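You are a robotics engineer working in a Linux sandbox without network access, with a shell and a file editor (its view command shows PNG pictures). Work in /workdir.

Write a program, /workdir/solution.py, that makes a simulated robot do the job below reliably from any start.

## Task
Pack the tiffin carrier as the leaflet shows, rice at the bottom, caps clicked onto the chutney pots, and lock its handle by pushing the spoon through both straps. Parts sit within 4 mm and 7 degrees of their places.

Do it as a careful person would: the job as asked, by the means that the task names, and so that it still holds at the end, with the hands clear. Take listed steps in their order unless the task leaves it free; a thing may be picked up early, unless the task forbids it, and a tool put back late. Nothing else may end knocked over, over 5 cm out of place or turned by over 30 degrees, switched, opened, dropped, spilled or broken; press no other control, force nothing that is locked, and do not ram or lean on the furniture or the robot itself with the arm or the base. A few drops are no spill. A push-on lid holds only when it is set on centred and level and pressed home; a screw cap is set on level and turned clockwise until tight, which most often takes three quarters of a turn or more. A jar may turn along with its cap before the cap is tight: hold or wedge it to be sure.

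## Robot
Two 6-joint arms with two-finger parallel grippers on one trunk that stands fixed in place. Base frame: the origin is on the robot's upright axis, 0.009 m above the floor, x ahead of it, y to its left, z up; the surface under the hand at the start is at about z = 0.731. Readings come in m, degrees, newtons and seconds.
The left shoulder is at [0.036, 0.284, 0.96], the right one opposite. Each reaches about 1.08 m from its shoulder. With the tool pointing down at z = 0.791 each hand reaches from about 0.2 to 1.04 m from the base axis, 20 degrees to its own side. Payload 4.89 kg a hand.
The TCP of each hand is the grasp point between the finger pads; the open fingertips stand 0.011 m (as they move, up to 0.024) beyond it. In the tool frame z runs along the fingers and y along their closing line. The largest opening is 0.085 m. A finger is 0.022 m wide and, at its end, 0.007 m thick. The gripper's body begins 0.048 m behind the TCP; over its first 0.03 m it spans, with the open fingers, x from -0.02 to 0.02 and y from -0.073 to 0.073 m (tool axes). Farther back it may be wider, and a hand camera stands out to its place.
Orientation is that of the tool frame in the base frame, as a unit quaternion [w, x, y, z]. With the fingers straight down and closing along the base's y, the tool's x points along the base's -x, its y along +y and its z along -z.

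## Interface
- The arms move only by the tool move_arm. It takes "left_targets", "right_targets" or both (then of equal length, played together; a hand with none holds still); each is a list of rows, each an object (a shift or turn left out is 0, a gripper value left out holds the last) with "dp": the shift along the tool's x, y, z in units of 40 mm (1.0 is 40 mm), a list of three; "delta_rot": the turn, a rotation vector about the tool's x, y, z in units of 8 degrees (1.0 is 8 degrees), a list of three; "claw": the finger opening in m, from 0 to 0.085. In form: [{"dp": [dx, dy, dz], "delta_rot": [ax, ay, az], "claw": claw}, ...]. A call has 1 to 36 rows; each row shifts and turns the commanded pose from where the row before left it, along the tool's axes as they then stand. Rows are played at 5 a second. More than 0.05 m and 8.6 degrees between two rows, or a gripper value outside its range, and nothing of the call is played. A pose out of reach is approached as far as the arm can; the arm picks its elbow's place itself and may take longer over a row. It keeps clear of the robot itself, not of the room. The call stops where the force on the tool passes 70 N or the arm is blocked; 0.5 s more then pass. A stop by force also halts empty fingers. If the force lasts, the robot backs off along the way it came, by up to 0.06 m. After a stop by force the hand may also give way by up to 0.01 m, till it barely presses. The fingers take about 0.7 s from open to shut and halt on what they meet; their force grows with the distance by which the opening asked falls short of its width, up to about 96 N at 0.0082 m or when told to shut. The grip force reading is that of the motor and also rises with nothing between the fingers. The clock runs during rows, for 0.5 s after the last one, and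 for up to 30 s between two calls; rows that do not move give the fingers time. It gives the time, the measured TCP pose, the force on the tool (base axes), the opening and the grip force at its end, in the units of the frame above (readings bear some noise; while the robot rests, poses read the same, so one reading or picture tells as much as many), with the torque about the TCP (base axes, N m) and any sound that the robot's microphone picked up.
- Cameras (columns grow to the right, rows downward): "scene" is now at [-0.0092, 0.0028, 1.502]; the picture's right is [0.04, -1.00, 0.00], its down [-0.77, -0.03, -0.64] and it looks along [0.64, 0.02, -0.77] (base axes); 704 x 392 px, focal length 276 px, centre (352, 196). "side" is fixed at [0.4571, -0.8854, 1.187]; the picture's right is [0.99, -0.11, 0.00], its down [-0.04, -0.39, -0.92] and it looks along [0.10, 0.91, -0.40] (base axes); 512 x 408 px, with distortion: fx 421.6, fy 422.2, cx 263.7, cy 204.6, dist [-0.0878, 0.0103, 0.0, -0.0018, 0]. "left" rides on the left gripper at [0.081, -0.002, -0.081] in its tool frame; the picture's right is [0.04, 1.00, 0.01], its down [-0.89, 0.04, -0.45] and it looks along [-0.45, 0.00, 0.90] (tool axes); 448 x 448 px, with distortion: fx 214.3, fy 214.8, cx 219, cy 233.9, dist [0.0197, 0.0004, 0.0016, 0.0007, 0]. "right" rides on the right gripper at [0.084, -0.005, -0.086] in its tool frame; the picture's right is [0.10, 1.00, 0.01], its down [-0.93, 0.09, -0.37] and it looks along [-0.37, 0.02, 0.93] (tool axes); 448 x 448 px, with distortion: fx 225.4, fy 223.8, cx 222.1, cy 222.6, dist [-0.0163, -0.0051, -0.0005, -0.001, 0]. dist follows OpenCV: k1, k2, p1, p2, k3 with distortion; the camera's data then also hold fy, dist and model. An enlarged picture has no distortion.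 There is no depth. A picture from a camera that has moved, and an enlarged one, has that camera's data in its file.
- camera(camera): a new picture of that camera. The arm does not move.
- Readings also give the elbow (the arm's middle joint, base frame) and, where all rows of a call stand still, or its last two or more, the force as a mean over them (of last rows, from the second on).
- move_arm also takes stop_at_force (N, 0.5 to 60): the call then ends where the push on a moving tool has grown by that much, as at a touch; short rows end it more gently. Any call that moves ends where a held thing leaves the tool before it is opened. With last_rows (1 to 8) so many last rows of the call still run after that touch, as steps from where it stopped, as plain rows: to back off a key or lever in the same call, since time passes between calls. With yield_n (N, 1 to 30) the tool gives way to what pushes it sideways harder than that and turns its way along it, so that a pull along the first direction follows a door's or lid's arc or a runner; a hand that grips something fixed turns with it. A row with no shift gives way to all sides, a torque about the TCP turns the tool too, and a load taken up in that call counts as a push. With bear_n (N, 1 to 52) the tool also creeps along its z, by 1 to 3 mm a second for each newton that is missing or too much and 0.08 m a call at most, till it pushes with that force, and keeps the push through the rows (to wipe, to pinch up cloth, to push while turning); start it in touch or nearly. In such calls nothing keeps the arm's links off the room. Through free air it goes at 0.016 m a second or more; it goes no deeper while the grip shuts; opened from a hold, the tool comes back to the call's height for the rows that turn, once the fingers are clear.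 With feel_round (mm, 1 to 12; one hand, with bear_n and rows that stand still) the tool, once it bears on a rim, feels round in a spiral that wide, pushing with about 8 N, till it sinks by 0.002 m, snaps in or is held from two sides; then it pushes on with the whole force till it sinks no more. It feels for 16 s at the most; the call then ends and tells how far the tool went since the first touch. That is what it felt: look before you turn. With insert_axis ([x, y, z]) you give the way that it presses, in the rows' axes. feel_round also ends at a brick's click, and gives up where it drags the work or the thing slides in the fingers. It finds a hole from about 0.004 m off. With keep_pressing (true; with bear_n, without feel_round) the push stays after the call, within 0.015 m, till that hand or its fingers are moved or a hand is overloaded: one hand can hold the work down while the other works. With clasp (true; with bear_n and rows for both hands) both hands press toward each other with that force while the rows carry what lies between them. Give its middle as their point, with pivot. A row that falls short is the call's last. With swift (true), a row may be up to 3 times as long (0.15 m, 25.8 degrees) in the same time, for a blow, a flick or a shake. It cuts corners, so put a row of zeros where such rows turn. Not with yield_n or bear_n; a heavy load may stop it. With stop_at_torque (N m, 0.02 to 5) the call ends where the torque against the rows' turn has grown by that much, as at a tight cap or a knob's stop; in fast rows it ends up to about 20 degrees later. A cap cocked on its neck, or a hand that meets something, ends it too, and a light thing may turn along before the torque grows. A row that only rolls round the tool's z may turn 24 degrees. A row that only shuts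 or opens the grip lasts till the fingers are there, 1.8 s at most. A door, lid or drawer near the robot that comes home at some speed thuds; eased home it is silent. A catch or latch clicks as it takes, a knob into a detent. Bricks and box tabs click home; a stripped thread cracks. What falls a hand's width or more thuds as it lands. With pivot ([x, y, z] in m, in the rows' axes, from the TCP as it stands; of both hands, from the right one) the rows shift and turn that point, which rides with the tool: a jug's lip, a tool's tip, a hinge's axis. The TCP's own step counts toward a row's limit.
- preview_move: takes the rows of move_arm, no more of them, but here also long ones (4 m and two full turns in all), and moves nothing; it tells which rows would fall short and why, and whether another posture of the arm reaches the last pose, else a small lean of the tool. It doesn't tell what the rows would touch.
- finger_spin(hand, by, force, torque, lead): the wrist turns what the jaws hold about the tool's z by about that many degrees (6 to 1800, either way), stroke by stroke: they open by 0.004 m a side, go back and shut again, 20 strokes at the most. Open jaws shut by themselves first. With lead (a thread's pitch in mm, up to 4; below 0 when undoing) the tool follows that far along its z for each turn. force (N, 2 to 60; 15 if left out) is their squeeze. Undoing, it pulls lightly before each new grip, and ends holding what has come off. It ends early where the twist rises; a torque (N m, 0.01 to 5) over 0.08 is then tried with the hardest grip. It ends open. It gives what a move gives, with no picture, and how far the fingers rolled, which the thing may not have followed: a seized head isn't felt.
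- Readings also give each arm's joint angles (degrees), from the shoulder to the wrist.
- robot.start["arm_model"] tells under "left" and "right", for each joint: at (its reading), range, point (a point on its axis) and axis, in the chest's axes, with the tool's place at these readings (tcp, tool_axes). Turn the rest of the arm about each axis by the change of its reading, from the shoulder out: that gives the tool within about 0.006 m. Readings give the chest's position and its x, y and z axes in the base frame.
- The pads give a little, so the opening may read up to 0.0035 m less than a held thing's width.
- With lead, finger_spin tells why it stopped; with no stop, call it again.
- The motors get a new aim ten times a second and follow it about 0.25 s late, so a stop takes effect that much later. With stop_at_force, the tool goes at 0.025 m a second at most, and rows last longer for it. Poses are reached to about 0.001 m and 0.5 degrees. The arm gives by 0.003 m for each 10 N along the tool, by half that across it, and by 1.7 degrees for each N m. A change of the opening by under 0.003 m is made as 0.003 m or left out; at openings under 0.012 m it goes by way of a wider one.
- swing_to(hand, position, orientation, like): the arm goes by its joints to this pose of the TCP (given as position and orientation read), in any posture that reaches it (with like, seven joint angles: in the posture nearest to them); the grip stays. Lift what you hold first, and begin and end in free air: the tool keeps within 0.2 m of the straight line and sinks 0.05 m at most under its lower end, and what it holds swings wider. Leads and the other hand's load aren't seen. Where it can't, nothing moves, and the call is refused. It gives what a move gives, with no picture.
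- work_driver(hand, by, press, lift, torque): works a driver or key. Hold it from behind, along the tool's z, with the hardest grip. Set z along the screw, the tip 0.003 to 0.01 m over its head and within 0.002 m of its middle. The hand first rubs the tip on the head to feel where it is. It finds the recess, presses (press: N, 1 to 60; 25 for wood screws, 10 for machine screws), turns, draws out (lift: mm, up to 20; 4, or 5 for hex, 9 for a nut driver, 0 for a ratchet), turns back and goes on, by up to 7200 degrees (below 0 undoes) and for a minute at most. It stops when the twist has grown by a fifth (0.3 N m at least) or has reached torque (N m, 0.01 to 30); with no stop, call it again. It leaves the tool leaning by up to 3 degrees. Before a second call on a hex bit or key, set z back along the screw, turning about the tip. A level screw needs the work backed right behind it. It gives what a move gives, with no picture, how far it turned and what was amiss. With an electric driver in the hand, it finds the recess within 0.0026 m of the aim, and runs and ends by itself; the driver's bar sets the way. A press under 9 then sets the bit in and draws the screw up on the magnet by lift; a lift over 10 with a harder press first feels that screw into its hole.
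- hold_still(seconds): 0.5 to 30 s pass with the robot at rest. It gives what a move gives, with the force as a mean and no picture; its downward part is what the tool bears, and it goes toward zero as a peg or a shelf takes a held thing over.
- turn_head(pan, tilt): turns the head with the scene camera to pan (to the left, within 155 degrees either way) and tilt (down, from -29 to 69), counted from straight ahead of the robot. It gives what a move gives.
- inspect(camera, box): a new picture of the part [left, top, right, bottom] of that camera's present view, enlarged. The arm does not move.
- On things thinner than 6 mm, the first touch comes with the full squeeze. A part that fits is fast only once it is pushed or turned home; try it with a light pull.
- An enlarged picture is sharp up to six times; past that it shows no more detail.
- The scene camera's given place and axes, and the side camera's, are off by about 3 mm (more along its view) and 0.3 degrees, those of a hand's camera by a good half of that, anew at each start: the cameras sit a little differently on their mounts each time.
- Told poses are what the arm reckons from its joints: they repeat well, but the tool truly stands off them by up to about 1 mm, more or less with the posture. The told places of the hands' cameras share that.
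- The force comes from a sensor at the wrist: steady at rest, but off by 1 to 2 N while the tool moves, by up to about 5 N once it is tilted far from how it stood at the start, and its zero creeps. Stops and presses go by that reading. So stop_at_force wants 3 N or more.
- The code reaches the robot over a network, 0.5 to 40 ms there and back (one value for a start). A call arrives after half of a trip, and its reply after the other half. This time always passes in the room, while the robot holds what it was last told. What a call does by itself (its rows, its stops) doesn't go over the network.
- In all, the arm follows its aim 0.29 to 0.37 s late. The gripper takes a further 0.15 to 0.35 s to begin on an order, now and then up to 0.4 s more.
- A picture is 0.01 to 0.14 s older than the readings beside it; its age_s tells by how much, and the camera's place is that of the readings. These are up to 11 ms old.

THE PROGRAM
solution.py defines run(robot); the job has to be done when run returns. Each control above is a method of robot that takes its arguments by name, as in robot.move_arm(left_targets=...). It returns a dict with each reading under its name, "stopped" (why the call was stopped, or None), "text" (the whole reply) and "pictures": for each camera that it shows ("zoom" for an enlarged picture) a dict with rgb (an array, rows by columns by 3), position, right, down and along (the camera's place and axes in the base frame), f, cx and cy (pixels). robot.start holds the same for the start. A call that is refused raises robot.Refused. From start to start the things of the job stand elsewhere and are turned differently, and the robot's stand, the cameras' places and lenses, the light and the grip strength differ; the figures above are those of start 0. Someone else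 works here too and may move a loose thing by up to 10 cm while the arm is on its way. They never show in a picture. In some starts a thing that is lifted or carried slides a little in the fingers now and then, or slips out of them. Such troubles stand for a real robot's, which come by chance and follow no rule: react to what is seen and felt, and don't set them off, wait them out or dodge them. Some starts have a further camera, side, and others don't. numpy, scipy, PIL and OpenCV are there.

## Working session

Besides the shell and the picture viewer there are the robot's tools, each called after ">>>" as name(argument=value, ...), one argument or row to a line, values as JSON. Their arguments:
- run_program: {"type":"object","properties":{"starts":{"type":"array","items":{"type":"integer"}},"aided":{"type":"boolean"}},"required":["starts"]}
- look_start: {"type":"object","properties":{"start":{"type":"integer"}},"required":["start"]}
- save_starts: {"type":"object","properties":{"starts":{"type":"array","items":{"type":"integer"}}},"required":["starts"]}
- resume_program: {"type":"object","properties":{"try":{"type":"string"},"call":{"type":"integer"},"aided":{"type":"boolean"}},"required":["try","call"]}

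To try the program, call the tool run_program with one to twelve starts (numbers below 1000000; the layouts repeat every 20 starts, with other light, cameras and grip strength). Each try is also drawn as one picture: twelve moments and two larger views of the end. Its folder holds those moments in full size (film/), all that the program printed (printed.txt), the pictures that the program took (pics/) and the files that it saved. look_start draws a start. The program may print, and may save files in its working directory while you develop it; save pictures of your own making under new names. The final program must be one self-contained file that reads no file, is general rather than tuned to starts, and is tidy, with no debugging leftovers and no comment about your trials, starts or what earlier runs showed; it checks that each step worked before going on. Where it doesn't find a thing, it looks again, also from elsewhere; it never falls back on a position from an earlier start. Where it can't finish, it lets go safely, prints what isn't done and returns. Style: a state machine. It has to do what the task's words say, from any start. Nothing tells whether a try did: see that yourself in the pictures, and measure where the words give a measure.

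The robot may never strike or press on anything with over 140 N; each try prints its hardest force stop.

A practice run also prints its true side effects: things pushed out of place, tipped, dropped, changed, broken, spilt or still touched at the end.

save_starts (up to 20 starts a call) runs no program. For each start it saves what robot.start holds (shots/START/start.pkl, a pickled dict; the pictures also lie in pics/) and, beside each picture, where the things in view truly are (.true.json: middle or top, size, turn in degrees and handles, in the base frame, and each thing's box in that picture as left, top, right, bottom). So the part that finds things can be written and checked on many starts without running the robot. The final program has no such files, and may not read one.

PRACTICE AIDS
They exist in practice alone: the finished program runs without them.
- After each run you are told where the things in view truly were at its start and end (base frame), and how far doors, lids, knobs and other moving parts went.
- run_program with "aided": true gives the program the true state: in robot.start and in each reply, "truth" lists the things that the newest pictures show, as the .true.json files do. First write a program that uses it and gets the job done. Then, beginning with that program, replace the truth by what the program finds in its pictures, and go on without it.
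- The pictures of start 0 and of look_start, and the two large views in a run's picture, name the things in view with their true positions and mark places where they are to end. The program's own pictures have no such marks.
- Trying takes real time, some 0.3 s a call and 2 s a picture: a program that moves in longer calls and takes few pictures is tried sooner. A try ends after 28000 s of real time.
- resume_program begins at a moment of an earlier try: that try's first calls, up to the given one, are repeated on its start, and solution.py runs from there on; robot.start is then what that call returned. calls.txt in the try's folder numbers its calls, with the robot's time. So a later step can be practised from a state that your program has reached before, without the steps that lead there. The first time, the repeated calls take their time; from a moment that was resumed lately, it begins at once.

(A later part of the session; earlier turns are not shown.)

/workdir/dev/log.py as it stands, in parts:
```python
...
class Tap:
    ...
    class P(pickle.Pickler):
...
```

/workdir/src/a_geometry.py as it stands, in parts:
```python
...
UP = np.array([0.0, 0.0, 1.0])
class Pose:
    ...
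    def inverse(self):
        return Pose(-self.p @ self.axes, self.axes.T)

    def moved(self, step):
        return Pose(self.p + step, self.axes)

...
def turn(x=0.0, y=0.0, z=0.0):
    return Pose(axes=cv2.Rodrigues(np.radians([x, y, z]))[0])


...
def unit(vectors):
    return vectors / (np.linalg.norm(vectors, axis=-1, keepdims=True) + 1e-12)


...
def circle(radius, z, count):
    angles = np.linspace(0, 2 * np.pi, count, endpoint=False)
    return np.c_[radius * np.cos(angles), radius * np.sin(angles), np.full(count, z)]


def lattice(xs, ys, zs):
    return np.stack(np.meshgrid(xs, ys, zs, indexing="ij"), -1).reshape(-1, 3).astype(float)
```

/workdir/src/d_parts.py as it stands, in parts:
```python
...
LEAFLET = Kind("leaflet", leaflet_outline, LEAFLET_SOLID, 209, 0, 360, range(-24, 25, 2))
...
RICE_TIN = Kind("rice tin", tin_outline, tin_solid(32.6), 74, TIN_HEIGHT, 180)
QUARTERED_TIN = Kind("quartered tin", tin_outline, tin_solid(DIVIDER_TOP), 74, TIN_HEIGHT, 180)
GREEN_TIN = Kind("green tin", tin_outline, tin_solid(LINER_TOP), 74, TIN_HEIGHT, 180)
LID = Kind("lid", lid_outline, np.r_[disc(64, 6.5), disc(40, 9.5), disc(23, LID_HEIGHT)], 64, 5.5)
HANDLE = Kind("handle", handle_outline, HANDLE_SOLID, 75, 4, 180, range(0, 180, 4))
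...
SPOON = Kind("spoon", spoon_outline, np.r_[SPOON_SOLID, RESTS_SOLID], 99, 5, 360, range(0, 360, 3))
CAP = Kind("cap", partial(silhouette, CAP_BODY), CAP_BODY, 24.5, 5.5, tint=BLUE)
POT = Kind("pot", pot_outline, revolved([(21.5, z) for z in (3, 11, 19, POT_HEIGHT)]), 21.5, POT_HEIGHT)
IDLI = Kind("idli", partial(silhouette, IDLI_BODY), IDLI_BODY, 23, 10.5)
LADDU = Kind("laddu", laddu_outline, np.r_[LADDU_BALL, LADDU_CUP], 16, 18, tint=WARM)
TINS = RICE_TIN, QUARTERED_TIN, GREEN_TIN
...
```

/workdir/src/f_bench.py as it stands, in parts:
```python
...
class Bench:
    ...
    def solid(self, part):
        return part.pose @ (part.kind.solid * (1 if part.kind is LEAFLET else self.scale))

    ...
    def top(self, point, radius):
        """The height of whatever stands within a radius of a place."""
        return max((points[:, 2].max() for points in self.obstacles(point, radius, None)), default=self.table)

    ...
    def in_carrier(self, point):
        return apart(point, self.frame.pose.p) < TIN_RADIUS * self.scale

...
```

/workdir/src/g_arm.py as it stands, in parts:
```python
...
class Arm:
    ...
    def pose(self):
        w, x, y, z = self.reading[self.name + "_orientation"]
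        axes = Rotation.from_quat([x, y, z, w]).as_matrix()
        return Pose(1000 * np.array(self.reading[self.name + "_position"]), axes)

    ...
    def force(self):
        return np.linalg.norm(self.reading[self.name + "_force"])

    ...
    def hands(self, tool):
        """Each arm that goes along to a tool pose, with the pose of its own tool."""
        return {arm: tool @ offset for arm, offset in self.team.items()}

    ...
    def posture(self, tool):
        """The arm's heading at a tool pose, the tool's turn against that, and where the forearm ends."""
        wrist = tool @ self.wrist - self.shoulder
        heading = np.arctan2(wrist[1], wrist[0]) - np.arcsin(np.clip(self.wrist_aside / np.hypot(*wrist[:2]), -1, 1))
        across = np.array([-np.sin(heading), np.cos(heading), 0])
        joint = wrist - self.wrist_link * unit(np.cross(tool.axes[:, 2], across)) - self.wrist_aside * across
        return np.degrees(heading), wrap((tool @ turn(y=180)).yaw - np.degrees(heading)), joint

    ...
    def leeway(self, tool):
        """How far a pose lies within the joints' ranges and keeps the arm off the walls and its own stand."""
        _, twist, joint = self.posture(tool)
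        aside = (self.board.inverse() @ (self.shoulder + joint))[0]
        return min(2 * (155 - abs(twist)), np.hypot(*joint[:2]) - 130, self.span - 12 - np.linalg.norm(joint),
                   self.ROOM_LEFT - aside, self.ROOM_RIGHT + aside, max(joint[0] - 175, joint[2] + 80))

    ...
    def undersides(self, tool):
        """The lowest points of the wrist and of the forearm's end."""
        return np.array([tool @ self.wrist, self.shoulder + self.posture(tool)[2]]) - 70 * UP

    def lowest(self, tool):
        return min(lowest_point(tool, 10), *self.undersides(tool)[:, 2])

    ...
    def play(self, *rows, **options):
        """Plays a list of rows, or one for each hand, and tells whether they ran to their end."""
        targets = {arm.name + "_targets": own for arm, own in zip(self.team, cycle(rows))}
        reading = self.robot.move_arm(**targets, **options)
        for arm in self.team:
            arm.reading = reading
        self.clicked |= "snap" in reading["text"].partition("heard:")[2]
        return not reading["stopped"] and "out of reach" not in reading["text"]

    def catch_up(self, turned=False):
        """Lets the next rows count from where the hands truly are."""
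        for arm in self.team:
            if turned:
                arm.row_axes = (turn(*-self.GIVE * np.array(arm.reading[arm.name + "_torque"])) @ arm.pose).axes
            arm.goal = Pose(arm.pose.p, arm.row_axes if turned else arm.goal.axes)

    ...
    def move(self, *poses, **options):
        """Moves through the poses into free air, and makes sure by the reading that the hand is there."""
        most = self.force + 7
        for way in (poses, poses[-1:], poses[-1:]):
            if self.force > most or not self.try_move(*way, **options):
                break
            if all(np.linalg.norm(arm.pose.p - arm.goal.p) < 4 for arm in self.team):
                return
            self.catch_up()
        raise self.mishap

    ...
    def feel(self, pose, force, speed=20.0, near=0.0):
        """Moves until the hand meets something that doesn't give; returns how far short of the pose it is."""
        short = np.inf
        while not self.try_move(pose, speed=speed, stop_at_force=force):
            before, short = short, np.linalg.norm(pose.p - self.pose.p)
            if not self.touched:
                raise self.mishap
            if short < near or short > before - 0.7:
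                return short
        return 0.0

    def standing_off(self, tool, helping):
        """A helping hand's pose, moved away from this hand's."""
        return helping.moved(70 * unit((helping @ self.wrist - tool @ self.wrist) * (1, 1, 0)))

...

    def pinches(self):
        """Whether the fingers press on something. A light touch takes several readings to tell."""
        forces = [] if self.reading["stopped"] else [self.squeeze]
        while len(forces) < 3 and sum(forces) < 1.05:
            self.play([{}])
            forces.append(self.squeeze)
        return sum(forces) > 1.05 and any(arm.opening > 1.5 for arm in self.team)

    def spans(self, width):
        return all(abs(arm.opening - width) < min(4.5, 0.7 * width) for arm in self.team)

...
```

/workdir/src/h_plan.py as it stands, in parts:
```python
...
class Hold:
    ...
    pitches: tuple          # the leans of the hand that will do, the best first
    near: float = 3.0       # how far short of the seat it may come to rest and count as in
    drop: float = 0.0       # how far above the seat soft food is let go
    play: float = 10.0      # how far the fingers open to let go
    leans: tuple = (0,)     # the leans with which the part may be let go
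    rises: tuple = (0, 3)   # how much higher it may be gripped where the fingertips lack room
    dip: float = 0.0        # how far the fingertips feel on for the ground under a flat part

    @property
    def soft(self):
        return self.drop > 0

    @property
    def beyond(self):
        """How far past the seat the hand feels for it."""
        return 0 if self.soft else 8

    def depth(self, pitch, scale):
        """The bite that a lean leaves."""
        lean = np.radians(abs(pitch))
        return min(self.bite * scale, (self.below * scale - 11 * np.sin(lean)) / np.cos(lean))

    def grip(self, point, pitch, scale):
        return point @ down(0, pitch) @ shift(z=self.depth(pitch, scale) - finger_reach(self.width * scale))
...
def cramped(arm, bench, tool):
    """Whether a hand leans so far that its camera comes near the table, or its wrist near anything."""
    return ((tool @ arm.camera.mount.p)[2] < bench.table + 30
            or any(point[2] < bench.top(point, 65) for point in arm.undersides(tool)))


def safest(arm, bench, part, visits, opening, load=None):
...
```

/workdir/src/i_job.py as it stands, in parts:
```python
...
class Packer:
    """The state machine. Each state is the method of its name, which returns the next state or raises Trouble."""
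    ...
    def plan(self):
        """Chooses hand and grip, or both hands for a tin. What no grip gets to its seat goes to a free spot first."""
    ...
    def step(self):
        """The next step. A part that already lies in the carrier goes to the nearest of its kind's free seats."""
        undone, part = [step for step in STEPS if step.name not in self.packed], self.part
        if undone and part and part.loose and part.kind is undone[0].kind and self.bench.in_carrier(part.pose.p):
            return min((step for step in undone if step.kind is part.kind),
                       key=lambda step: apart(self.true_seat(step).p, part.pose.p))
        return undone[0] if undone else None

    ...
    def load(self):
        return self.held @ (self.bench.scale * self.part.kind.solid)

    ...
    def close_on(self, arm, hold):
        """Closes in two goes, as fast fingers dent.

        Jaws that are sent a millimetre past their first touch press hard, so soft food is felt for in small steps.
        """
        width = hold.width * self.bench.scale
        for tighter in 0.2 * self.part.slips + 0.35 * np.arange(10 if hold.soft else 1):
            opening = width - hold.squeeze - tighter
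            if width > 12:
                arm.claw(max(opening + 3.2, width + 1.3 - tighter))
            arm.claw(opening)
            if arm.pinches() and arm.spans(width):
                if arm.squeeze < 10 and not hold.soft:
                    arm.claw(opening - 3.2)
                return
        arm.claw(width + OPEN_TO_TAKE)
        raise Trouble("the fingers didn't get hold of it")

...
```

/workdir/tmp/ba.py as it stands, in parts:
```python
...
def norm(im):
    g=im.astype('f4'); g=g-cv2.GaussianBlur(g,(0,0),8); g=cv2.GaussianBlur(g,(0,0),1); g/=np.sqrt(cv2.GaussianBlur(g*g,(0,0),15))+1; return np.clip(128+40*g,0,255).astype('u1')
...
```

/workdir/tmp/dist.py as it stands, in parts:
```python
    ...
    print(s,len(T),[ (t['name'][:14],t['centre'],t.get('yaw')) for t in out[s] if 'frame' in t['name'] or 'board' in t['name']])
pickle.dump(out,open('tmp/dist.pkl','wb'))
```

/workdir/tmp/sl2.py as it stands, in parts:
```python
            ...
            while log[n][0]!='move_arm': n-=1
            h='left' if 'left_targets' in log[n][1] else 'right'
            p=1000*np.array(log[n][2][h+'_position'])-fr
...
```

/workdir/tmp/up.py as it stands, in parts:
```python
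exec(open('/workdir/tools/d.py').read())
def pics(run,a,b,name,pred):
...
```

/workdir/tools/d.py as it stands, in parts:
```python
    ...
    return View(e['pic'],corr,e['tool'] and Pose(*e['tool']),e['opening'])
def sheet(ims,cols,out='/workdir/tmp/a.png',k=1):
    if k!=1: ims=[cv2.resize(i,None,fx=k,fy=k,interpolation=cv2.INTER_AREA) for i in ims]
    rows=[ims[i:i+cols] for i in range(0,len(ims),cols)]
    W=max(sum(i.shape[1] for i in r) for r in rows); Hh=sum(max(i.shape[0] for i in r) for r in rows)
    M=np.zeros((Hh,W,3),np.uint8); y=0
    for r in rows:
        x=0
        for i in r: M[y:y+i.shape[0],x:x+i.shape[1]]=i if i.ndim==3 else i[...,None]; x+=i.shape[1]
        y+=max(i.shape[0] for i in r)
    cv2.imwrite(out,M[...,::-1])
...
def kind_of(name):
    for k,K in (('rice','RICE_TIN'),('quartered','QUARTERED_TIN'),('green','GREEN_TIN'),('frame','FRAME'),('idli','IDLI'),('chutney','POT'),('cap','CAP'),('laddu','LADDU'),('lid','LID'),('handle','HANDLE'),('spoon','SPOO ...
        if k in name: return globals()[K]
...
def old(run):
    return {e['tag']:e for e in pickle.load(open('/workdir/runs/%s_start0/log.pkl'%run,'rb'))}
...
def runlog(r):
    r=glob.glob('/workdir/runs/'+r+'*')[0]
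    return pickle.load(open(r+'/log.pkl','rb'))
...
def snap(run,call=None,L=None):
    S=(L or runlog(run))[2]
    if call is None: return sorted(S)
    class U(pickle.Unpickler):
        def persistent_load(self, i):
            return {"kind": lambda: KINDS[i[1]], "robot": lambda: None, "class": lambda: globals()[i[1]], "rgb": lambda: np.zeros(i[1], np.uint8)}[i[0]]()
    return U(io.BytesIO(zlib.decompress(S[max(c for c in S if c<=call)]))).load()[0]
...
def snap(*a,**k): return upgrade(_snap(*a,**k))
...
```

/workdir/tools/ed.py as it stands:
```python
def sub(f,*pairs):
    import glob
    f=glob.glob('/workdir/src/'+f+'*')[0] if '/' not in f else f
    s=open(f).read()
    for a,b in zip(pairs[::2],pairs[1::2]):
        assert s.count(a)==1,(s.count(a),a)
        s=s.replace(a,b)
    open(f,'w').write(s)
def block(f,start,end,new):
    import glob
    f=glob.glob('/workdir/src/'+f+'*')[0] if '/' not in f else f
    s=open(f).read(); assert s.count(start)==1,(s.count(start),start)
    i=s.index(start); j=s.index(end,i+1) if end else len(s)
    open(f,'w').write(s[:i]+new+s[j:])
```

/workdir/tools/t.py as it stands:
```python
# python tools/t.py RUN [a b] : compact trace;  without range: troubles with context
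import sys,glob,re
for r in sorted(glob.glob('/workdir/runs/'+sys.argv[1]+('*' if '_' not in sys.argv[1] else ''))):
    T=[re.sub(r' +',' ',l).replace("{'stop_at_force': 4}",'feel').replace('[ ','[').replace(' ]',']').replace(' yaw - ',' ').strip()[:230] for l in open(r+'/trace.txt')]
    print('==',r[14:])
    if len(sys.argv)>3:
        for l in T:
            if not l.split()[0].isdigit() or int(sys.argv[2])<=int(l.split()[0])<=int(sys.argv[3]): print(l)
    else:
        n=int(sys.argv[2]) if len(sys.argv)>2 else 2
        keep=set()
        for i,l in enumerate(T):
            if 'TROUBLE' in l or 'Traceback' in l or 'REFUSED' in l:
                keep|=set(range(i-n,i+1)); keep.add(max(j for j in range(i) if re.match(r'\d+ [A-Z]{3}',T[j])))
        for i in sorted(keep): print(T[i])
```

```bash
cd /workdir && cat > tmp/x.py <<'EOF'
exec(open('/workdir/tools/d.py').read())
L=runlog('062_start12')
for i in (218,305,358):
    print(len(L[0][i][1]['left_targets']),L[0][i][2]['text'][:1100]); print()
import re,collections
C=collections.Counter()
for r in sorted(glob.glob('runs/062_*'))+sorted(glob.glob('runs/055_*')):
    L=runlog(r[5:]+'/')
    for i,(n,kw,rep) in enumerate(L[0]):
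        if n=='move_arm':
            for l in rep['text'].split('\n'):
                if not re.match(r'(left|right)_[a-z_ ]+:|time_s|chest|head pan',l): C[re.sub(r'[-\d.]+','#',l)[:230]]+=1
for k,v in C.most_common(): print(v,k)
EOF
sed -i "s#r=glob.glob('/workdir/runs/'+r+'\*')\[0\]#r=(glob.glob('/workdir/runs/'+r) or glob.glob('/workdir/runs/'+r+'*'))[0]#" tools/d.py; python tmp/x.py
```

```text
15 time_s: 441.2
left_position: [0.3783, 0.3897, 0.7979]
left_orientation: [0.082, 0.249, 0.954, 0.145]
left_force: [-0.1, -0.4, 1.0]
left_torque: [0.04, 0.01, -0.03]
left_gripper_width: 0.058
left_grip_force: 0.0
left_joint angles: [-10.5, 7.9, 0.0, 159.1, 182.9, 101.0, -41.4]
left_elbow: [0.1189, 0.4239, 1.381]
right_position: [0.4368, -0.3023, 1.1964]
right_orientation: [0.0, -0.005, 1.0, 0.0]
right_force: [-0.2, 0.5, -0.1]
right_torque: [-0.08, -0.02, -0.01]
right_gripper_width: 0.0141
right_grip_force: 0.0
right_joint angles: [-2.5, -15.7, 0.0, 95.5, 79.9, 90.0, -3.1]
right_elbow: [-0.0541, -0.4081, 1.369]
left joints allow a turn about the tool's z of: [130.0, 0.0]
chest position: [0.0002, 0.0001, 0.9599]
chest axes: [[1.0, 0.0, 0.0], [0.0, 1.0, 0.0], [0.0, 0.0, 1.0]]
head pan, tilt: [10.4, 52.8]

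15 time_s: 579.1
left_position: [0.3789, 0.3935, 0.7895]
left_orientation: [0.099, -0.087, 0.991, -0.029]
left_force: [-0.5, 0.0, 1.0]
left_torque: [0.02, -0.03, -0.03]
left_gripper_width: 0.058
left_grip_force: 0.1
left_joint angles: [-26.2, 2.8, 0.0, 160.0, 172.1, 82.8, -15.5]
left_elbow: [0.0819, 0.423, 1.3851]
right_position: [0.4368, -0.3023, 1.1964]
right_orientation: [0.0, -0.005, 1.0, 0.0]
right_force: [-0.8, 0.5, -0.4]
right_torque: [-0.06, -0.1, -0.02]
right_gripper_width: 0.0141
right_grip_force: 0.1
right_joint angles: [-2.5, -15.7, 0.0, 95.5, 79.9, 90.0, -3.1]
right_elbow: [-0.0541, -0.4081, 1.369]
left joints allow a turn about the tool's z of: [160.0, 0.0]
chest position: [0.0002, 0.0001, 0.9599]
chest axes: [[1.0, 0.0, 0.0], [0.0, 1.0, 0.0], [0.0, 0.0, 1.0]]
head pan, tilt: [10.4, 52.8]

15 time_s: 651.0
left_position: [0.3776, 0.39, 0.7776]
left_orientation: [0.073, 0.091, 0.991, 0.066]
left_force: [-0.5, 0.3, 1.0]
left_torque: [-0.05, -0.02, -0.07]
left_gripper_width: 0.058
left_grip_force: 0.2
left_joint angles: [-16.1, 9.4, 0.0, 158.1, 178.1, 94.0, -26.9]
left_elbow: [0.1291, 0.4329, 1.3791]
right_position: [0.4368, -0.3023, 1.1964]
right_orientation: [0.0, -0.005, 1.0, 0.0]
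right_force: [-0.7, 0.7, -0.2]
right_torque: [-0.11, -0.09, -0.01]
right_gripper_width: 0.0141
right_grip_force: 0.1
right_joint angles: [-2.5, -15.7, 0.0, 95.5, 79.9, 90.0, -3.1]
right_elbow: [-0.0541, -0.4081, 1.369]
left joints allow a turn about the tool's z of: [140.0, -200.0]
chest position: [0.0002, 0.0001, 0.9599]
chest axes: [[1.0, 0.0, 0.0], [0.0, 1.0, 0.0], [0.0, 0.0, 1.0]]
head pan, tilt: [10.4, 52.8]

6764 right joints allow a turn about the tool's z of: [#, #]
5281 left joints allow a turn about the tool's z of: [#, #]
393 hardest press of base, trunk or arm so far: # N
224 stopped in row # (right hand): the force on the tool changed by as much as was asked; the commanded pose now lies on the row's line, as far along as the tool got
71 stopped in row # (left hand): the force on the tool changed by as much as was asked; the commanded pose now lies on the row's line, as far along as the tool got
42 heard: snap
6 stopped in row # (right hand): the held thing left the tool; the commanded pose is now the measured one
5 heard: thud
3 the right forearm leant on something, up to # N
1 stopped in row # (left hand): the held thing left the tool; the commanded pose is now the measured one
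```

```bash
cd /workdir && cat > tools/lean.py <<'EOF'
exec(open('/workdir/tools/d.py').read())
import re
for r in sorted(sum((glob.glob('runs/'+a+'*/log.pkl') for a in sys.argv[1:]),[])):
    L=pickle.load(open(r,'rb')); worst=0
    for i,(n,kw,rep) in enumerate(L[0]):
        for l in rep.get('text','').split('\n'):
            if 'leant' in l or 'blocked' in l or 'struck' in l:
                h='right' if 'right' in l else 'left'
                print(r[5:-8],i,l,rep[h+'_position'],rep[h+'_orientation'],rep[h+'_joint angles'],rep[h+'_elbow'])
        if n=='move_arm' and 'text' in rep: worst=max(worst,rep['left_joint angles'][3],rep['right_joint angles'][3])
    if worst>152: print(r[5:-8],'elbow',worst)
EOF
python tools/lean.py 062 055 054 052 051 049
```

```text
052_start163 112 the right forearm leant on something, up to 40 N [0.6992, 0.2178, 0.8164] [-0.157, 0.783, 0.559, 0.222] [31.2, 57.4, 0.0, 64.9, 147.6, 70.5, 144.5] [0.3629, -0.229, 1.189]
052_start163 113 the right forearm leant on something, up to 43 N [0.6992, 0.2179, 0.8172] [-0.156, 0.782, 0.561, 0.223] [31.1, 57.4, 0.0, 64.9, 147.6, 70.5, 144.2] [0.3629, -0.229, 1.189]
052_start163 114 the right forearm leant on something, up to 39 N [0.6985, 0.2161, 0.8542] [-0.158, 0.784, 0.559, 0.219] [31.1, 54.3, 0.0, 64.5, 143.6, 70.4, 144.4] [0.352, -0.2361, 1.2082]
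054_start183 111 the right forearm leant on something, up to 36 N [0.6996, 0.2183, 0.8158] [-0.152, 0.784, 0.56, 0.221] [31.3, 57.6, 0.0, 64.5, 147.1, 71.0, 144.4] [0.3631, -0.2281, 1.188]
054_start183 112 the right forearm leant on something, up to 37 N [0.6996, 0.2187, 0.8165] [-0.154, 0.782, 0.562, 0.222] [31.3, 57.5, 0.0, 64.6, 147.4, 70.7, 144.2] [0.3631, -0.2281, 1.188]
054_start183 113 the right forearm leant on something, up to 37 N [0.6988, 0.216, 0.853] [-0.156, 0.783, 0.561, 0.219] [31.1, 54.4, 0.0, 64.5, 143.8, 70.5, 144.1] [0.352, -0.2361, 1.207]
055_start203 115 the right forearm leant on something, up to 40 N [0.6995, 0.2186, 0.8166] [-0.156, 0.782, 0.561, 0.223] [31.2, 57.5, 0.0, 64.7, 147.6, 70.5, 144.3] [0.3628, -0.228, 1.1879]
055_start203 116 the right forearm leant on something, up to 44 N [0.6995, 0.2184, 0.8171] [-0.155, 0.776, 0.567, 0.226] [31.1, 57.5, 0.0, 64.9, 147.9, 70.3, 143.3] [0.3631, -0.229, 1.1889]
055_start203 117 the right forearm leant on something, up to 42 N [0.6984, 0.2163, 0.8549] [-0.158, 0.777, 0.567, 0.223] [31.0, 54.3, 0.0, 64.8, 144.3, 70.1, 143.3] [0.3518, -0.2361, 1.208]
062_start116 elbow 157.9
062_start118 elbow 158.3
062_start119 elbow 152.5
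062_start12 elbow 160.0
062_start38 elbow 158.4
```

```bash
cd /workdir
cat > tmp/x.py <<'EOF'
exec(open('/workdir/tools/d.py').read())
L=runlog('055_start203'); P=snap('055_start203',115,L)
print(L[0][115][2]['text'])
print(L[0][0][2]['arm_model']['right'])
for i in range(108,121):
    r=L[0][i][2]
    if 'left_position' not in r: continue
    print(i,r['right_force'],r['right_torque'],r['left_force'],r['right_joint angles'],r['left_joint angles'])
r=L[0][115][2]
for a in P.arms:
    a.reading=r
    print(a.name,'tcp',a.pose.p,'wrist',a.pose@a.wrist,'j4',a.shoulder+a.posture(a.pose)[2],'cam',a.pose@a.camera.mount.p,'shoulder',a.shoulder,a.wrist_aside,a.wrist_link,a.span)
print(P.bench.frame.pose.p,P.bench.frame.pose.yaw,[ (p.pose.p,p.pose.yaw) for p in P.bench.parts if p.kind is LEAFLET])
EOF
python tmp/x.py; python tools/t.py 055_start203 100 106 | cut -c1-170; grep -n "^11[3-8] " runs/055_start203/calls.txt | cut -c1-80; ls runs/055_start203/film
```

```text
time_s: 226.2
left_position: [0.5812, 0.2609, 0.8052]
left_orientation: [-0.001, 0.813, 0.583, 0.0]
left_force: [-0.4, -0.3, 1.0]
left_torque: [0.06, -0.08, -0.02]
left_gripper_width: 0.014
left_grip_force: 0.0
left_joint angles: [2.8, 24.6, 0.0, 115.3, 139.8, 90.1, -105.9]
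left_elbow: [0.236, 0.404, 1.3458]
right_position: [0.6995, 0.2186, 0.8166]
right_orientation: [-0.156, 0.782, 0.561, 0.223]
right_force: [0.2, -0.1, 1.0]
right_torque: [-0.07, 0.05, -0.01]
right_gripper_width: 0.014
right_grip_force: 0.1
right_joint angles: [31.2, 57.5, 0.0, 64.7, 147.6, 70.5, 144.3]
right_elbow: [0.3628, -0.228, 1.1879]
left joints allow a turn about the tool's z of: [70.0, -280.0]
right joints allow a turn about the tool's z of: [30.0, -320.0]
the right forearm leant on something, up to 40 N
chest position: [-0.0006, -0.0, 0.9598]
chest axes: [[1.0, 0.0, 0.0009], [0.0, 1.0, -0.0001], [-0.0009, 0.0001, 1.0]]
head pan, tilt: [2.3, 52.3]
hardest press of base, trunk or arm so far: 40 N
{'at': [16.95, 8.66, 0.0, 93.07, 101.74, 89.95, 16.96], 'range': [[-170.0, 170.0], [-95.0, 112.0], [0.0, 0.0], [2.0, 164.0], [-66.0, 273.0], [-170.0, 170.0], [-175.0, 175.0]], 'point': [[0.06, -0.42, 0.0], [0.0198, -0.288, 0.0], [0.0198, -0.288, 0.0], [0.1192, -0.3946, 0.4202], [0.4863, -0.2827, 0.3405], [0.4493, -0.1612, 0.3405], [0.5449, -0.132, 0.2405]], 'axis': [[0.0, 0.0, 1.0], [-0.2916, 0.9565, 0.0], [0.0, 0.0, 0.0], [-0.2916, 0.9565, 0.0], [0.2916, -0.9565, 0.0], [-0.9565, -0.2916, -0.0002], [-0.0001, 0.0009, -1.0]], 'slides': [False, False, False, False, False, False, False], 'tcp': [0.5449, -0.1319, 0.0984], 'tool_axes': [[-1.0, 0.0001, 0.0001], [0.0001, 1.0, 0.0009], [-0.0001, 0.0009, -1.0]]}
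108 [-0.6, 0.7, 0.5] [-0.14, -0.05, -0.11] [-0.5, 0.1, 0.8] [26.1, 42.7, 0.0, 59.6, 126.0, 68.2, 138.9] [2.4, 7.5, 0.0, 101.8, 109.6, 89.8, -106.3]
109 [0.1, 0.3, 0.6] [-0.08, 0.05, -0.02] [-0.6, 0.2, 0.8] [25.9, 42.7, 0.0, 61.0, 127.4, 68.1, 138.6] [2.4, 7.5, 0.0, 101.8, 109.6, 89.8, -106.3]
110 [-0.1, 0.4, 0.1] [-0.07, -0.01, -0.05] [-0.5, 0.1, 0.6] [31.1, 45.6, 0.0, 56.4, 127.4, 70.3, 143.7] [2.4, 7.5, 0.0, 101.8, 109.6, 89.8, -106.3]
111 [-0.2, 0.6, 0.1] [-0.08, -0.03, -0.07] [-0.4, -0.1, 0.6] [31.1, 45.6, 0.0, 56.4, 127.4, 70.3, 143.7] [2.4, 7.5, 0.0, 101.8, 109.6, 89.8, -106.3]
112 [0.7, -0.1, 0.0] [-0.01, 0.1, 0.02] [0.4, -0.5, 0.4] [31.1, 54.8, 0.0, 64.2, 144.5, 70.3, 143.7] [2.4, 19.5, 0.0, 114.0, 133.8, 89.8, -106.3]
114 [0.8, -0.2, 0.4] [0.0, 0.1, 0.04] [0.2, -0.7, 0.9] [31.2, 55.4, 0.0, 64.9, 145.3, 70.8, 144.2] [2.8, 21.1, 0.0, 114.1, 135.1, 90.1, -105.9]
115 [0.2, -0.1, 1.0] [-0.07, 0.05, -0.01] [-0.4, -0.3, 1.0] [31.2, 57.5, 0.0, 64.7, 147.6, 70.5, 144.3] [2.8, 24.6, 0.0, 115.3, 139.8, 90.1, -105.9]
116 [-1.4, -4.1, 0.4] [0.1, -0.17, 0.52] [1.2, 3.0, 1.1] [31.1, 57.5, 0.0, 64.9, 147.9, 70.3, 143.3] [2.6, 24.7, 0.0, 115.2, 139.8, 90.0, -106.2]
117 [1.0, -0.7, 4.9] [-0.03, -0.15, 0.43] [-1.5, 0.9, -6.2] [31.0, 54.3, 0.0, 64.8, 144.3, 70.1, 143.3] [2.7, 20.2, 0.0, 112.5, 131.1, 90.1, -106.5]
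119 [3.9, 0.6, 4.0] [0.04, -0.21, 0.35] [-3.8, -0.8, -6.2] [31.1, 45.1, 0.0, 56.8, 127.2, 70.5, 143.5] [2.9, 8.4, 0.0, 100.3, 107.3, 90.3, -106.8]
120 [2.5, 1.3, 5.0] [0.06, -0.11, 0.33] [-3.1, -1.6, -6.1] [9.8, 53.3, 0.0, 35.9, 91.7, 58.9, 93.6] [24.2, 44.8, 0.0, 46.0, 89.5, 88.9, -60.6]
left tcp [581.2 260.9 805.2] wrist [ 581.48  260.51 1047.25] j4 [ 488.    399.17 1047.37] cam [606.09 338.31 889.3 ] shoulder [ 59.9 419.8 959.9] -134.00315999999998 100.05000000000003 817.0070359781821
right tcp [699.5 218.6 816.6] wrist [ 657.45   98.99 1022.86] j4 [649.77 -62.42 979.98] cam [707.81 236.5  928.68] shoulder [  59.9 -420.2  959.9] 134.02231999999995 99.93612000000014 816.9779160973364
[643.12  30.41 750.86] 95.37945295617844 [(array([798.15,  63.65, 750.86]), np.float64(-2.3442135092983634))]
== 055_start203
101 #10 check rice tin q 0.78 [640.6 30.9 753.9] d [-2.5 0.5 -0.3] yaw 95.3 tilt 0.0 | err [-0.4 -0.1 0.4] yaw 0.3 tilt* 0
101 LOOK quartered tin left
105 #11 look quartered tin q 0.68 [640.6 241.6 749.9] d [2.2 0.2 -1.] yaw 71.4 tilt 0.0 | err [-0.4 -0.4 -0.6] yaw 0.4 tilt* 0
105 PLAN quartered tin
105 cost 0.40 [581.5 261.5 804.7] yaw -109 pitch -0.0 roll 0.0 way [0. 0. 45.] cpu 0.7
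105 TAKE quartered tin left
113:113 219.9 s inspect
114:114 221.6 s move_arm
115:115 226.2 s move_arm
116:116 228.0 s move_arm
117:117 230.7 s move_arm
118:118 230.7 s inspect
00_0s.png
01_37s.png
02_95s.png
03_138s.png
04_205s.png
05_292s.png
06_453s.png
07_627s.png
08_775s.png
09_908s.png
10_1123s.png
11_1253s.png
```

```bash
cd /workdir && python - <<'EOF'
exec(open('tools/ed.py').read())
sub('g_','''        """How far a pose lies within the joints' ranges and keeps the arm off the walls and its own stand."""
        _, twist, joint = self.posture(tool)
        aside = (self.board.inverse() @ (self.shoulder + joint))[0]
        return min(2 * (155 - abs(twist)), np.hypot(*joint[:2]) - 130, self.span - 12 - np.linalg.norm(joint),
''','''        """How far a pose lies within the joints' ranges and keeps the arm off itself, its stand and the walls."""
        _, twist, joint = self.posture(tool)
        aside, stretch = (self.board.inverse() @ (self.shoulder + joint))[0], np.linalg.norm(joint)
        return min(2 * (155 - abs(twist)), np.hypot(*joint[:2]) - 130, stretch - 163, self.span - 12 - stretch,
''',
'''        """The lowest points of the wrist and of the forearm's end."""
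        return np.array([tool @ self.wrist, self.shoulder + self.posture(tool)[2]]) - 70 * UP
''','''        """Points just below the wrist's three joints."""
        heading, _, joint = self.posture(tool)
        first_link = turn(z=heading).moved(self.shoulder + joint) @ lattice(0, np.linspace(0, self.wrist_aside, 3), 0)
        return np.r_[first_link, [tool @ self.wrist]] - 70 * UP
''',
'''    @property
    def mishap(self):
''','''    @property
    def arrived(self):
        """Whether the hands are where they were sent. An arm that is in its own way stops short without a word."""
        return all(np.linalg.norm(arm.pose.p - arm.goal.p) < 4 for arm in self.team)

    @property
    def mishap(self):
''',
'''            if all(np.linalg.norm(arm.pose.p - arm.goal.p) < 4 for arm in self.team):
                return
''','''            if self.arrived:
                return
''',
'''                return short
        return 0.0
''','''                return short
        if not self.arrived:
            self.catch_up()
            raise self.mishap
        return 0.0
''',
'''    def pinches(self):
        """Whether the fingers press on something. A light touch takes several readings to tell."""
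''','''    def pinches(self, force=0.35):
        """Whether the fingers press on something with a force. A light touch takes several readings to tell."""
''',
'and sum(forces) < 1.05:','and sum(forces) < 3 * force:',
'return sum(forces) > 1.05 and','return sum(forces) >= 3 * force and')
sub('h_','''    """Whether a hand leans so far that its camera comes near the table, or its wrist near anything."""
    return ((tool @ arm.camera.mount.p)[2] < bench.table + 30
            or any(point[2] < bench.top(point, 65) for point in arm.undersides(tool)))
''','''    """Whether a hand leans so far that its camera comes near the table, or its wrist near anything."""
    return any((pose @ hand.camera.mount.p)[2] < bench.table + 30
               or any(point[2] < bench.top(point, 70) for point in hand.undersides(pose))
               for hand, pose in arm.hands(tool).items())
''')
sub('i_','0.35 * np.arange(10 if hold.soft else 1)','0.25 * np.arange(12 if hold.soft else 1)',
'if arm.pinches() and arm.spans(width):','if arm.pinches(0.62) and arm.spans(width):')
EOF
cat > tmp/link.py <<'EOF'
# least distance of each arm's links (axes) from strap tips / leaflet in logged poses
exec(open('/workdir/tools/d.py').read())
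for r in sorted(sum((glob.glob('runs/'+a+'*/log.pkl') for a in sys.argv[1:]),[])):
    L=pickle.load(open(r,'rb')); P=snap(r[5:-8],80,L); B=P.bench
    obs={'strap':B.solid(B.frame),'leaf':[B.solid(p) for p in B.parts if p.kind is LEAFLET][0]}
    obs={k:v[v[:,2]>B.board.p[2]+120][::2] for k,v in obs.items()}
    best={}
    for i,(n,kw,rep) in enumerate(L[0]):
        if 'left_position' not in rep: continue
        ch={}
        for a in P.arms:
            a.reading=rep; u=a.undersides(a.pose)+70*UP; e=1000*np.array(rep[a.name+'_elbow'])
            parts={'fore':np.linspace(e,u[0],20),'w1':np.linspace(u[0],u[2],8),'w2':np.linspace(u[2],u[3],6)}
            ch[a.name]=np.vstack(list(parts.values())+[np.linspace(u[3],a.pose@(0,0,-120),6)])
            for k,pts in parts.items():
                for o,v in obs.items():
                    d=np.linalg.norm(pts[:,None]-v,axis=2).min()
                    if d<best.get(o,(1e9,))[0]: best[o]=(round(d),a.name,k,i)
        d=np.linalg.norm(ch['left'][:,None]-ch['right'],axis=2).min()
        if d<best.get('arms',(1e9,))[0]: best['arms']=(round(d),i)
    print(r[5:-8],best)
EOF
python tmp/link.py 055 062
```

```text
055_start200 {'strap': (114, 'left', 'w2', 111), 'leaf': (192, 'right', 'w2', 449), 'arms': (137, 316)}
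055_start201 {'strap': (117, 'left', 'w2', 89), 'leaf': (148, 'right', 'w2', 440), 'arms': (142, 90)}
055_start202 {'strap': (119, 'right', 'w2', 87), 'leaf': (195, 'right', 'w2', 415), 'arms': (138, 121)}
055_start203 {'strap': (60, 'right', 'w1', 116), 'leaf': (214, 'right', 'w2', 92), 'arms': (140, 119)}
055_start204 {'strap': (120, 'right', 'w2', 88), 'leaf': (222, 'left', 'w2', 219), 'arms': (139, 341)}
055_start205 {'strap': (104, 'right', 'w2', 298), 'leaf': (143, 'right', 'w2', 439), 'arms': (140, 138)}
055_start206 {'strap': (79, 'right', 'fore', 111), 'leaf': (138, 'right', 'w2', 414), 'arms': (140, 327)}
055_start207 {'strap': (119, 'right', 'w1', 70), 'leaf': (181, 'right', 'w2', 423), 'arms': (131, 114)}
055_start208 {'strap': (97, 'right', 'w2', 298), 'leaf': (194, 'left', 'w2', 89), 'arms': (138, 90)}
055_start209 {'strap': (112, 'right', 'w2', 102), 'leaf': (163, 'right', 'w2', 461), 'arms': (148, 102)}
062_start10 {'strap': (114, 'right', 'w2', 316), 'leaf': (220, 'left', 'w2', 89), 'arms': (141, 133)}
062_start11 {'strap': (110, 'right', 'w2', 308), 'leaf': (191, 'left', 'w2', 271), 'arms': (141, 326)}
062_start113 {'strap': (108, 'left', 'w2', 71), 'leaf': (175, 'right', 'w2', 112), 'arms': (138, 91)}
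062_start115 {'strap': (117, 'left', 'w2', 88), 'leaf': (205, 'right', 'w2', 442), 'arms': (131, 324)}
062_start116 {'strap': (83, 'right', 'w1', 70), 'leaf': (206, 'right', 'w2', 69), 'arms': (135, 90)}
062_start118 {'strap': (90, 'left', 'fore', 112), 'leaf': (158, 'left', 'w2', 256), 'arms': (136, 119)}
062_start119 {'strap': (104, 'right', 'w2', 302), 'leaf': (205, 'right', 'w2', 303), 'arms': (143, 320)}
062_start12 {'strap': (74, 'right', 'fore', 112), 'leaf': (134, 'right', 'w2', 497), 'arms': (143, 414)}
062_start14 {'strap': (71, 'right', 'fore', 69), 'leaf': (166, 'right', 'w2', 438), 'arms': (114, 112)}
062_start34 {'strap': (109, 'right', 'w2', 301), 'leaf': (170, 'right', 'w2', 452), 'arms': (146, 105)}
062_start38 {'strap': (90, 'left', 'fore', 113), 'leaf': (107, 'left', 'w2', 252), 'arms': (138, 325)}
062_start57 {'strap': (83, 'right', 'fore', 302), 'leaf': (155, 'right', 'w2', 409), 'arms': (143, 320)}
```

```bash
cd /workdir && python - <<'EOF'
exec(open('tools/ed.py').read())
block('g_','        """Points just below the wrist\'s three joints."""','    def lowest(self','''        """Points a little below the forearm and the wrist's three joints."""
        heading, _, joint = self.posture(tool)
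        across = turn(z=heading).axes[:, 1]
        elbow = (joint + unit(np.cross(joint, across)) * np.sqrt(max(self.span ** 2 - joint @ joint, 0))) / 2
        links = np.r_[np.linspace(joint, elbow, 5), joint + np.outer((0.5, 1), self.wrist_aside * across)]
        return np.r_[self.shoulder + links, [tool @ self.wrist]] - 70 * UP

''')
EOF
cat > tmp/replan.py <<'EOF'
# re-plan every take of logged runs with the present planner
exec(open('/workdir/tools/d.py').read())
import time
only=sys.argv[1].split(',')
Packer.use=lambda self,arm:setattr(self,'arm',arm)
for r in sorted(sum((glob.glob('runs/'+a+'*/log.pkl') for a in sys.argv[2:]),[])):
    L=pickle.load(open(r,'rb'))
    takes=[int(l.split()[0]) for l in open(r[:-7]+'trace.txt') if ' TAKE ' in l and any(o in l for o in only)]
    out=[]
    for c in takes:
        P=snap(r[5:-8],c,L); old=P.visit; oa=P.arm
        try: P.plan()
        except Trouble as e: out.append('%s@%d FAIL'%(P.step.name,c)); continue
        d=np.linalg.norm((old.goal.inverse()@P.visit.goal).rotation)
        flag=('' if P.bench.in_carrier(P.seat.p) else ' ASIDE')+(' SINGLE' if P.part.kind in TINS and not P.visit.helpers else '')
        if flag or P.visit.cost>old.cost+.05: out.append('%s@%d %.2f->%.2f%s'%(P.step.name,c,old.cost,P.visit.cost,flag))
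    print(r[5:-8],out,flush=True)
EOF
cat > tmp/x.py <<'EOF'
exec(open('/workdir/tools/d.py').read())
L=runlog('055_start203'); P=snap('055_start203',115,L)
for i in (115,120,200,300):
  while 'left_elbow' not in L[0][i][2]: i+=1
  for a in P.arms:
    a.reading=L[0][i][2]; print(a.undersides(a.pose)[4]+70*UP,a.reading[a.name+'_elbow'])
EOF
python tmp/x.py; (python tmp/replan.py tin,handle,spoon 055 > tmp/o1.txt &  python tmp/replan.py tin,handle,spoon 062 > tmp/o2.txt; wait); cat tmp/o1.txt tmp/o2.txt
```

```text
[ 205.03  412.81 1341.69] [0.236, 0.404, 1.3458]
[ 349.4  -244.61 1188.42] [0.3628, -0.228, 1.1879]
[ 317.7   304.13 1254.91] [0.3298, 0.2911, 1.2621]
[ 379.86 -364.9  1207.75] [0.395, -0.355, 1.214]
[-119.82  390.47 1325.57] [-0.1071, 0.386, 1.3491]
[ 254.16 -328.17 1307.26] [0.2689, -0.3128, 1.314]
[ 287.84  274.71 1266.27] [0.3029, 0.257, 1.2691]
[ 182.94 -411.02 1349.31] [0.2151, -0.4022, 1.355]
055_start200 []
055_start201 []
055_start202 []
055_start203 ['quartered tin@105 0.40->0.12 SINGLE']
055_start204 []
055_start205 []
055_start206 ['quartered tin@102 0.44->0.78']
055_start207 []
055_start208 []
055_start209 ['quartered tin@120 0.15->0.15 SINGLE', 'green tin@302 0.22->0.22 SINGLE']
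062_start10 []
062_start11 []
062_start113 []
062_start115 []
062_start116 []
062_start118 []
062_start119 []
062_start12 []
062_start14 []
062_start34 []
062_start38 []
062_start57 []
```

```bash
cd /workdir; cat > tmp/dist2.py <<'EOF'
exec(open('/workdir/tools/d.py').read())
D=pickle.load(open('tmp/dist.pkl','rb'))
R={int(r.split('start')[1])%20:r[5:] for r in glob.glob('runs/055_*')+glob.glob('runs/062_*')}
im=np.full((760,1500,3),255,np.uint8); k=1.4
def px(p): return (int(750-k*p[0]),int(330+k*p[1]))
cv2.rectangle(im,px((375*1.03,-95*1.03)),px((-375*1.03,224*1.03)),(0,0,0),1)
col={IDLI:(120,120,120),POT:(220,0,0),CAP:(0,0,255),LADDU:(255,140,0),LID:(0,200,200),HANDLE:(200,0,200),SPOON:(0,0,0),RICE_TIN:(200,200,0),GREEN_TIN:(0,160,0),QUARTERED_TIN:(100,60,0)}
out={}
for s in range(20):
    P=snap(R[s],80); B=P.bench
    lf=[p for p in B.parts if p.kind is LEAFLET][0]
    print(s,B.board.p.round(),round(B.board.yaw-90,1),round(B.scale,3),(B.board.inverse()@lf.pose.p).round(),round(lf.pose.yaw-B.board.yaw+90))
    out[s]=[]
    for t in D[s]:
        kd=kind_of(t['name']); p=B.board.inverse()@(1000*np.array(t['centre']))
        out[s].append((kd.name,p,t['yaw']-B.board.yaw,t['tilt']))
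        cv2.circle(im,px(p),4,col[kd],-1); cv2.putText(im,str(s),tuple(np.add(px(p),(5,4)).tolist()),0,.35,col[kd])
        if kd in (HANDLE,SPOON):
            d=turn(z=t['yaw']-B.board.yaw)@(kd.radius,0,0); cv2.line(im,px(p-d),px(p+d),col[kd],1)
pickle.dump((out,R),open('tmp/dist2.pkl','wb'))
cv2.imwrite('tmp/a.png',im[...,::-1])
EOF
python tmp/dist2.py
```

```text
0 [696.  31. 744.] 2.1 0.995 [ -47. -160.    0.] 0
1 [626.  16. 759.] 2.6 1.044 [  -3. -139.    0.] 1
2 [632. -31. 746.] -3.8 1.001 [ -19. -179.    0.] 5
3 [643.  30. 751.] 5.5 1.017 [  18. -157.    0.] -8
4 [697.   3. 754.] -6.2 1.032 [  32. -163.    0.] -1
5 [653. -37. 748.] -5.9 1.027 [ -83. -127.    0.] 2
6 [710.  27. 758.] -0.3 1.029 [  85. -172.    0.] -9
7 [680. -26. 748.] 2.2 1.068 [  21. -178.    0.] 10
8 [604. 112. 758.] 3.8 1.01 [ -88. -128.    0.] 3
9 [803. -40. 752.] -5.8 1.068 [ -48. -175.    0.] 1
10 [728.   4. 752.] 1.7 1.033 [  21. -173.    0.] 11
11 [749.  29. 756.] 5.2 1.019 [  79. -142.    0.] 2
12 [644.  38. 757.] 2.6 1.043 [  27. -166.    0.] -4
13 [633. -77. 749.] -5.9 0.994 [  10. -136.    0.] 1
14 [713. -42. 752.] -5.8 1.064 [  27. -161.    0.] -1
15 [685. -95. 752.] -5.7 1.039 [ -44. -142.    0.] -1
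16 [572. -19. 760.] -3.0 0.995 [   5. -171.    0.] 3
17 [724.  -2. 757.] 0.7 1.062 [ -45. -168.    0.] -3
18 [568.  50. 745.] 4.6 0.996 [  52. -165.    0.] -4
19 [626.  85. 761.] 6.1 1.042 [  -4. -156.    0.] 3
```

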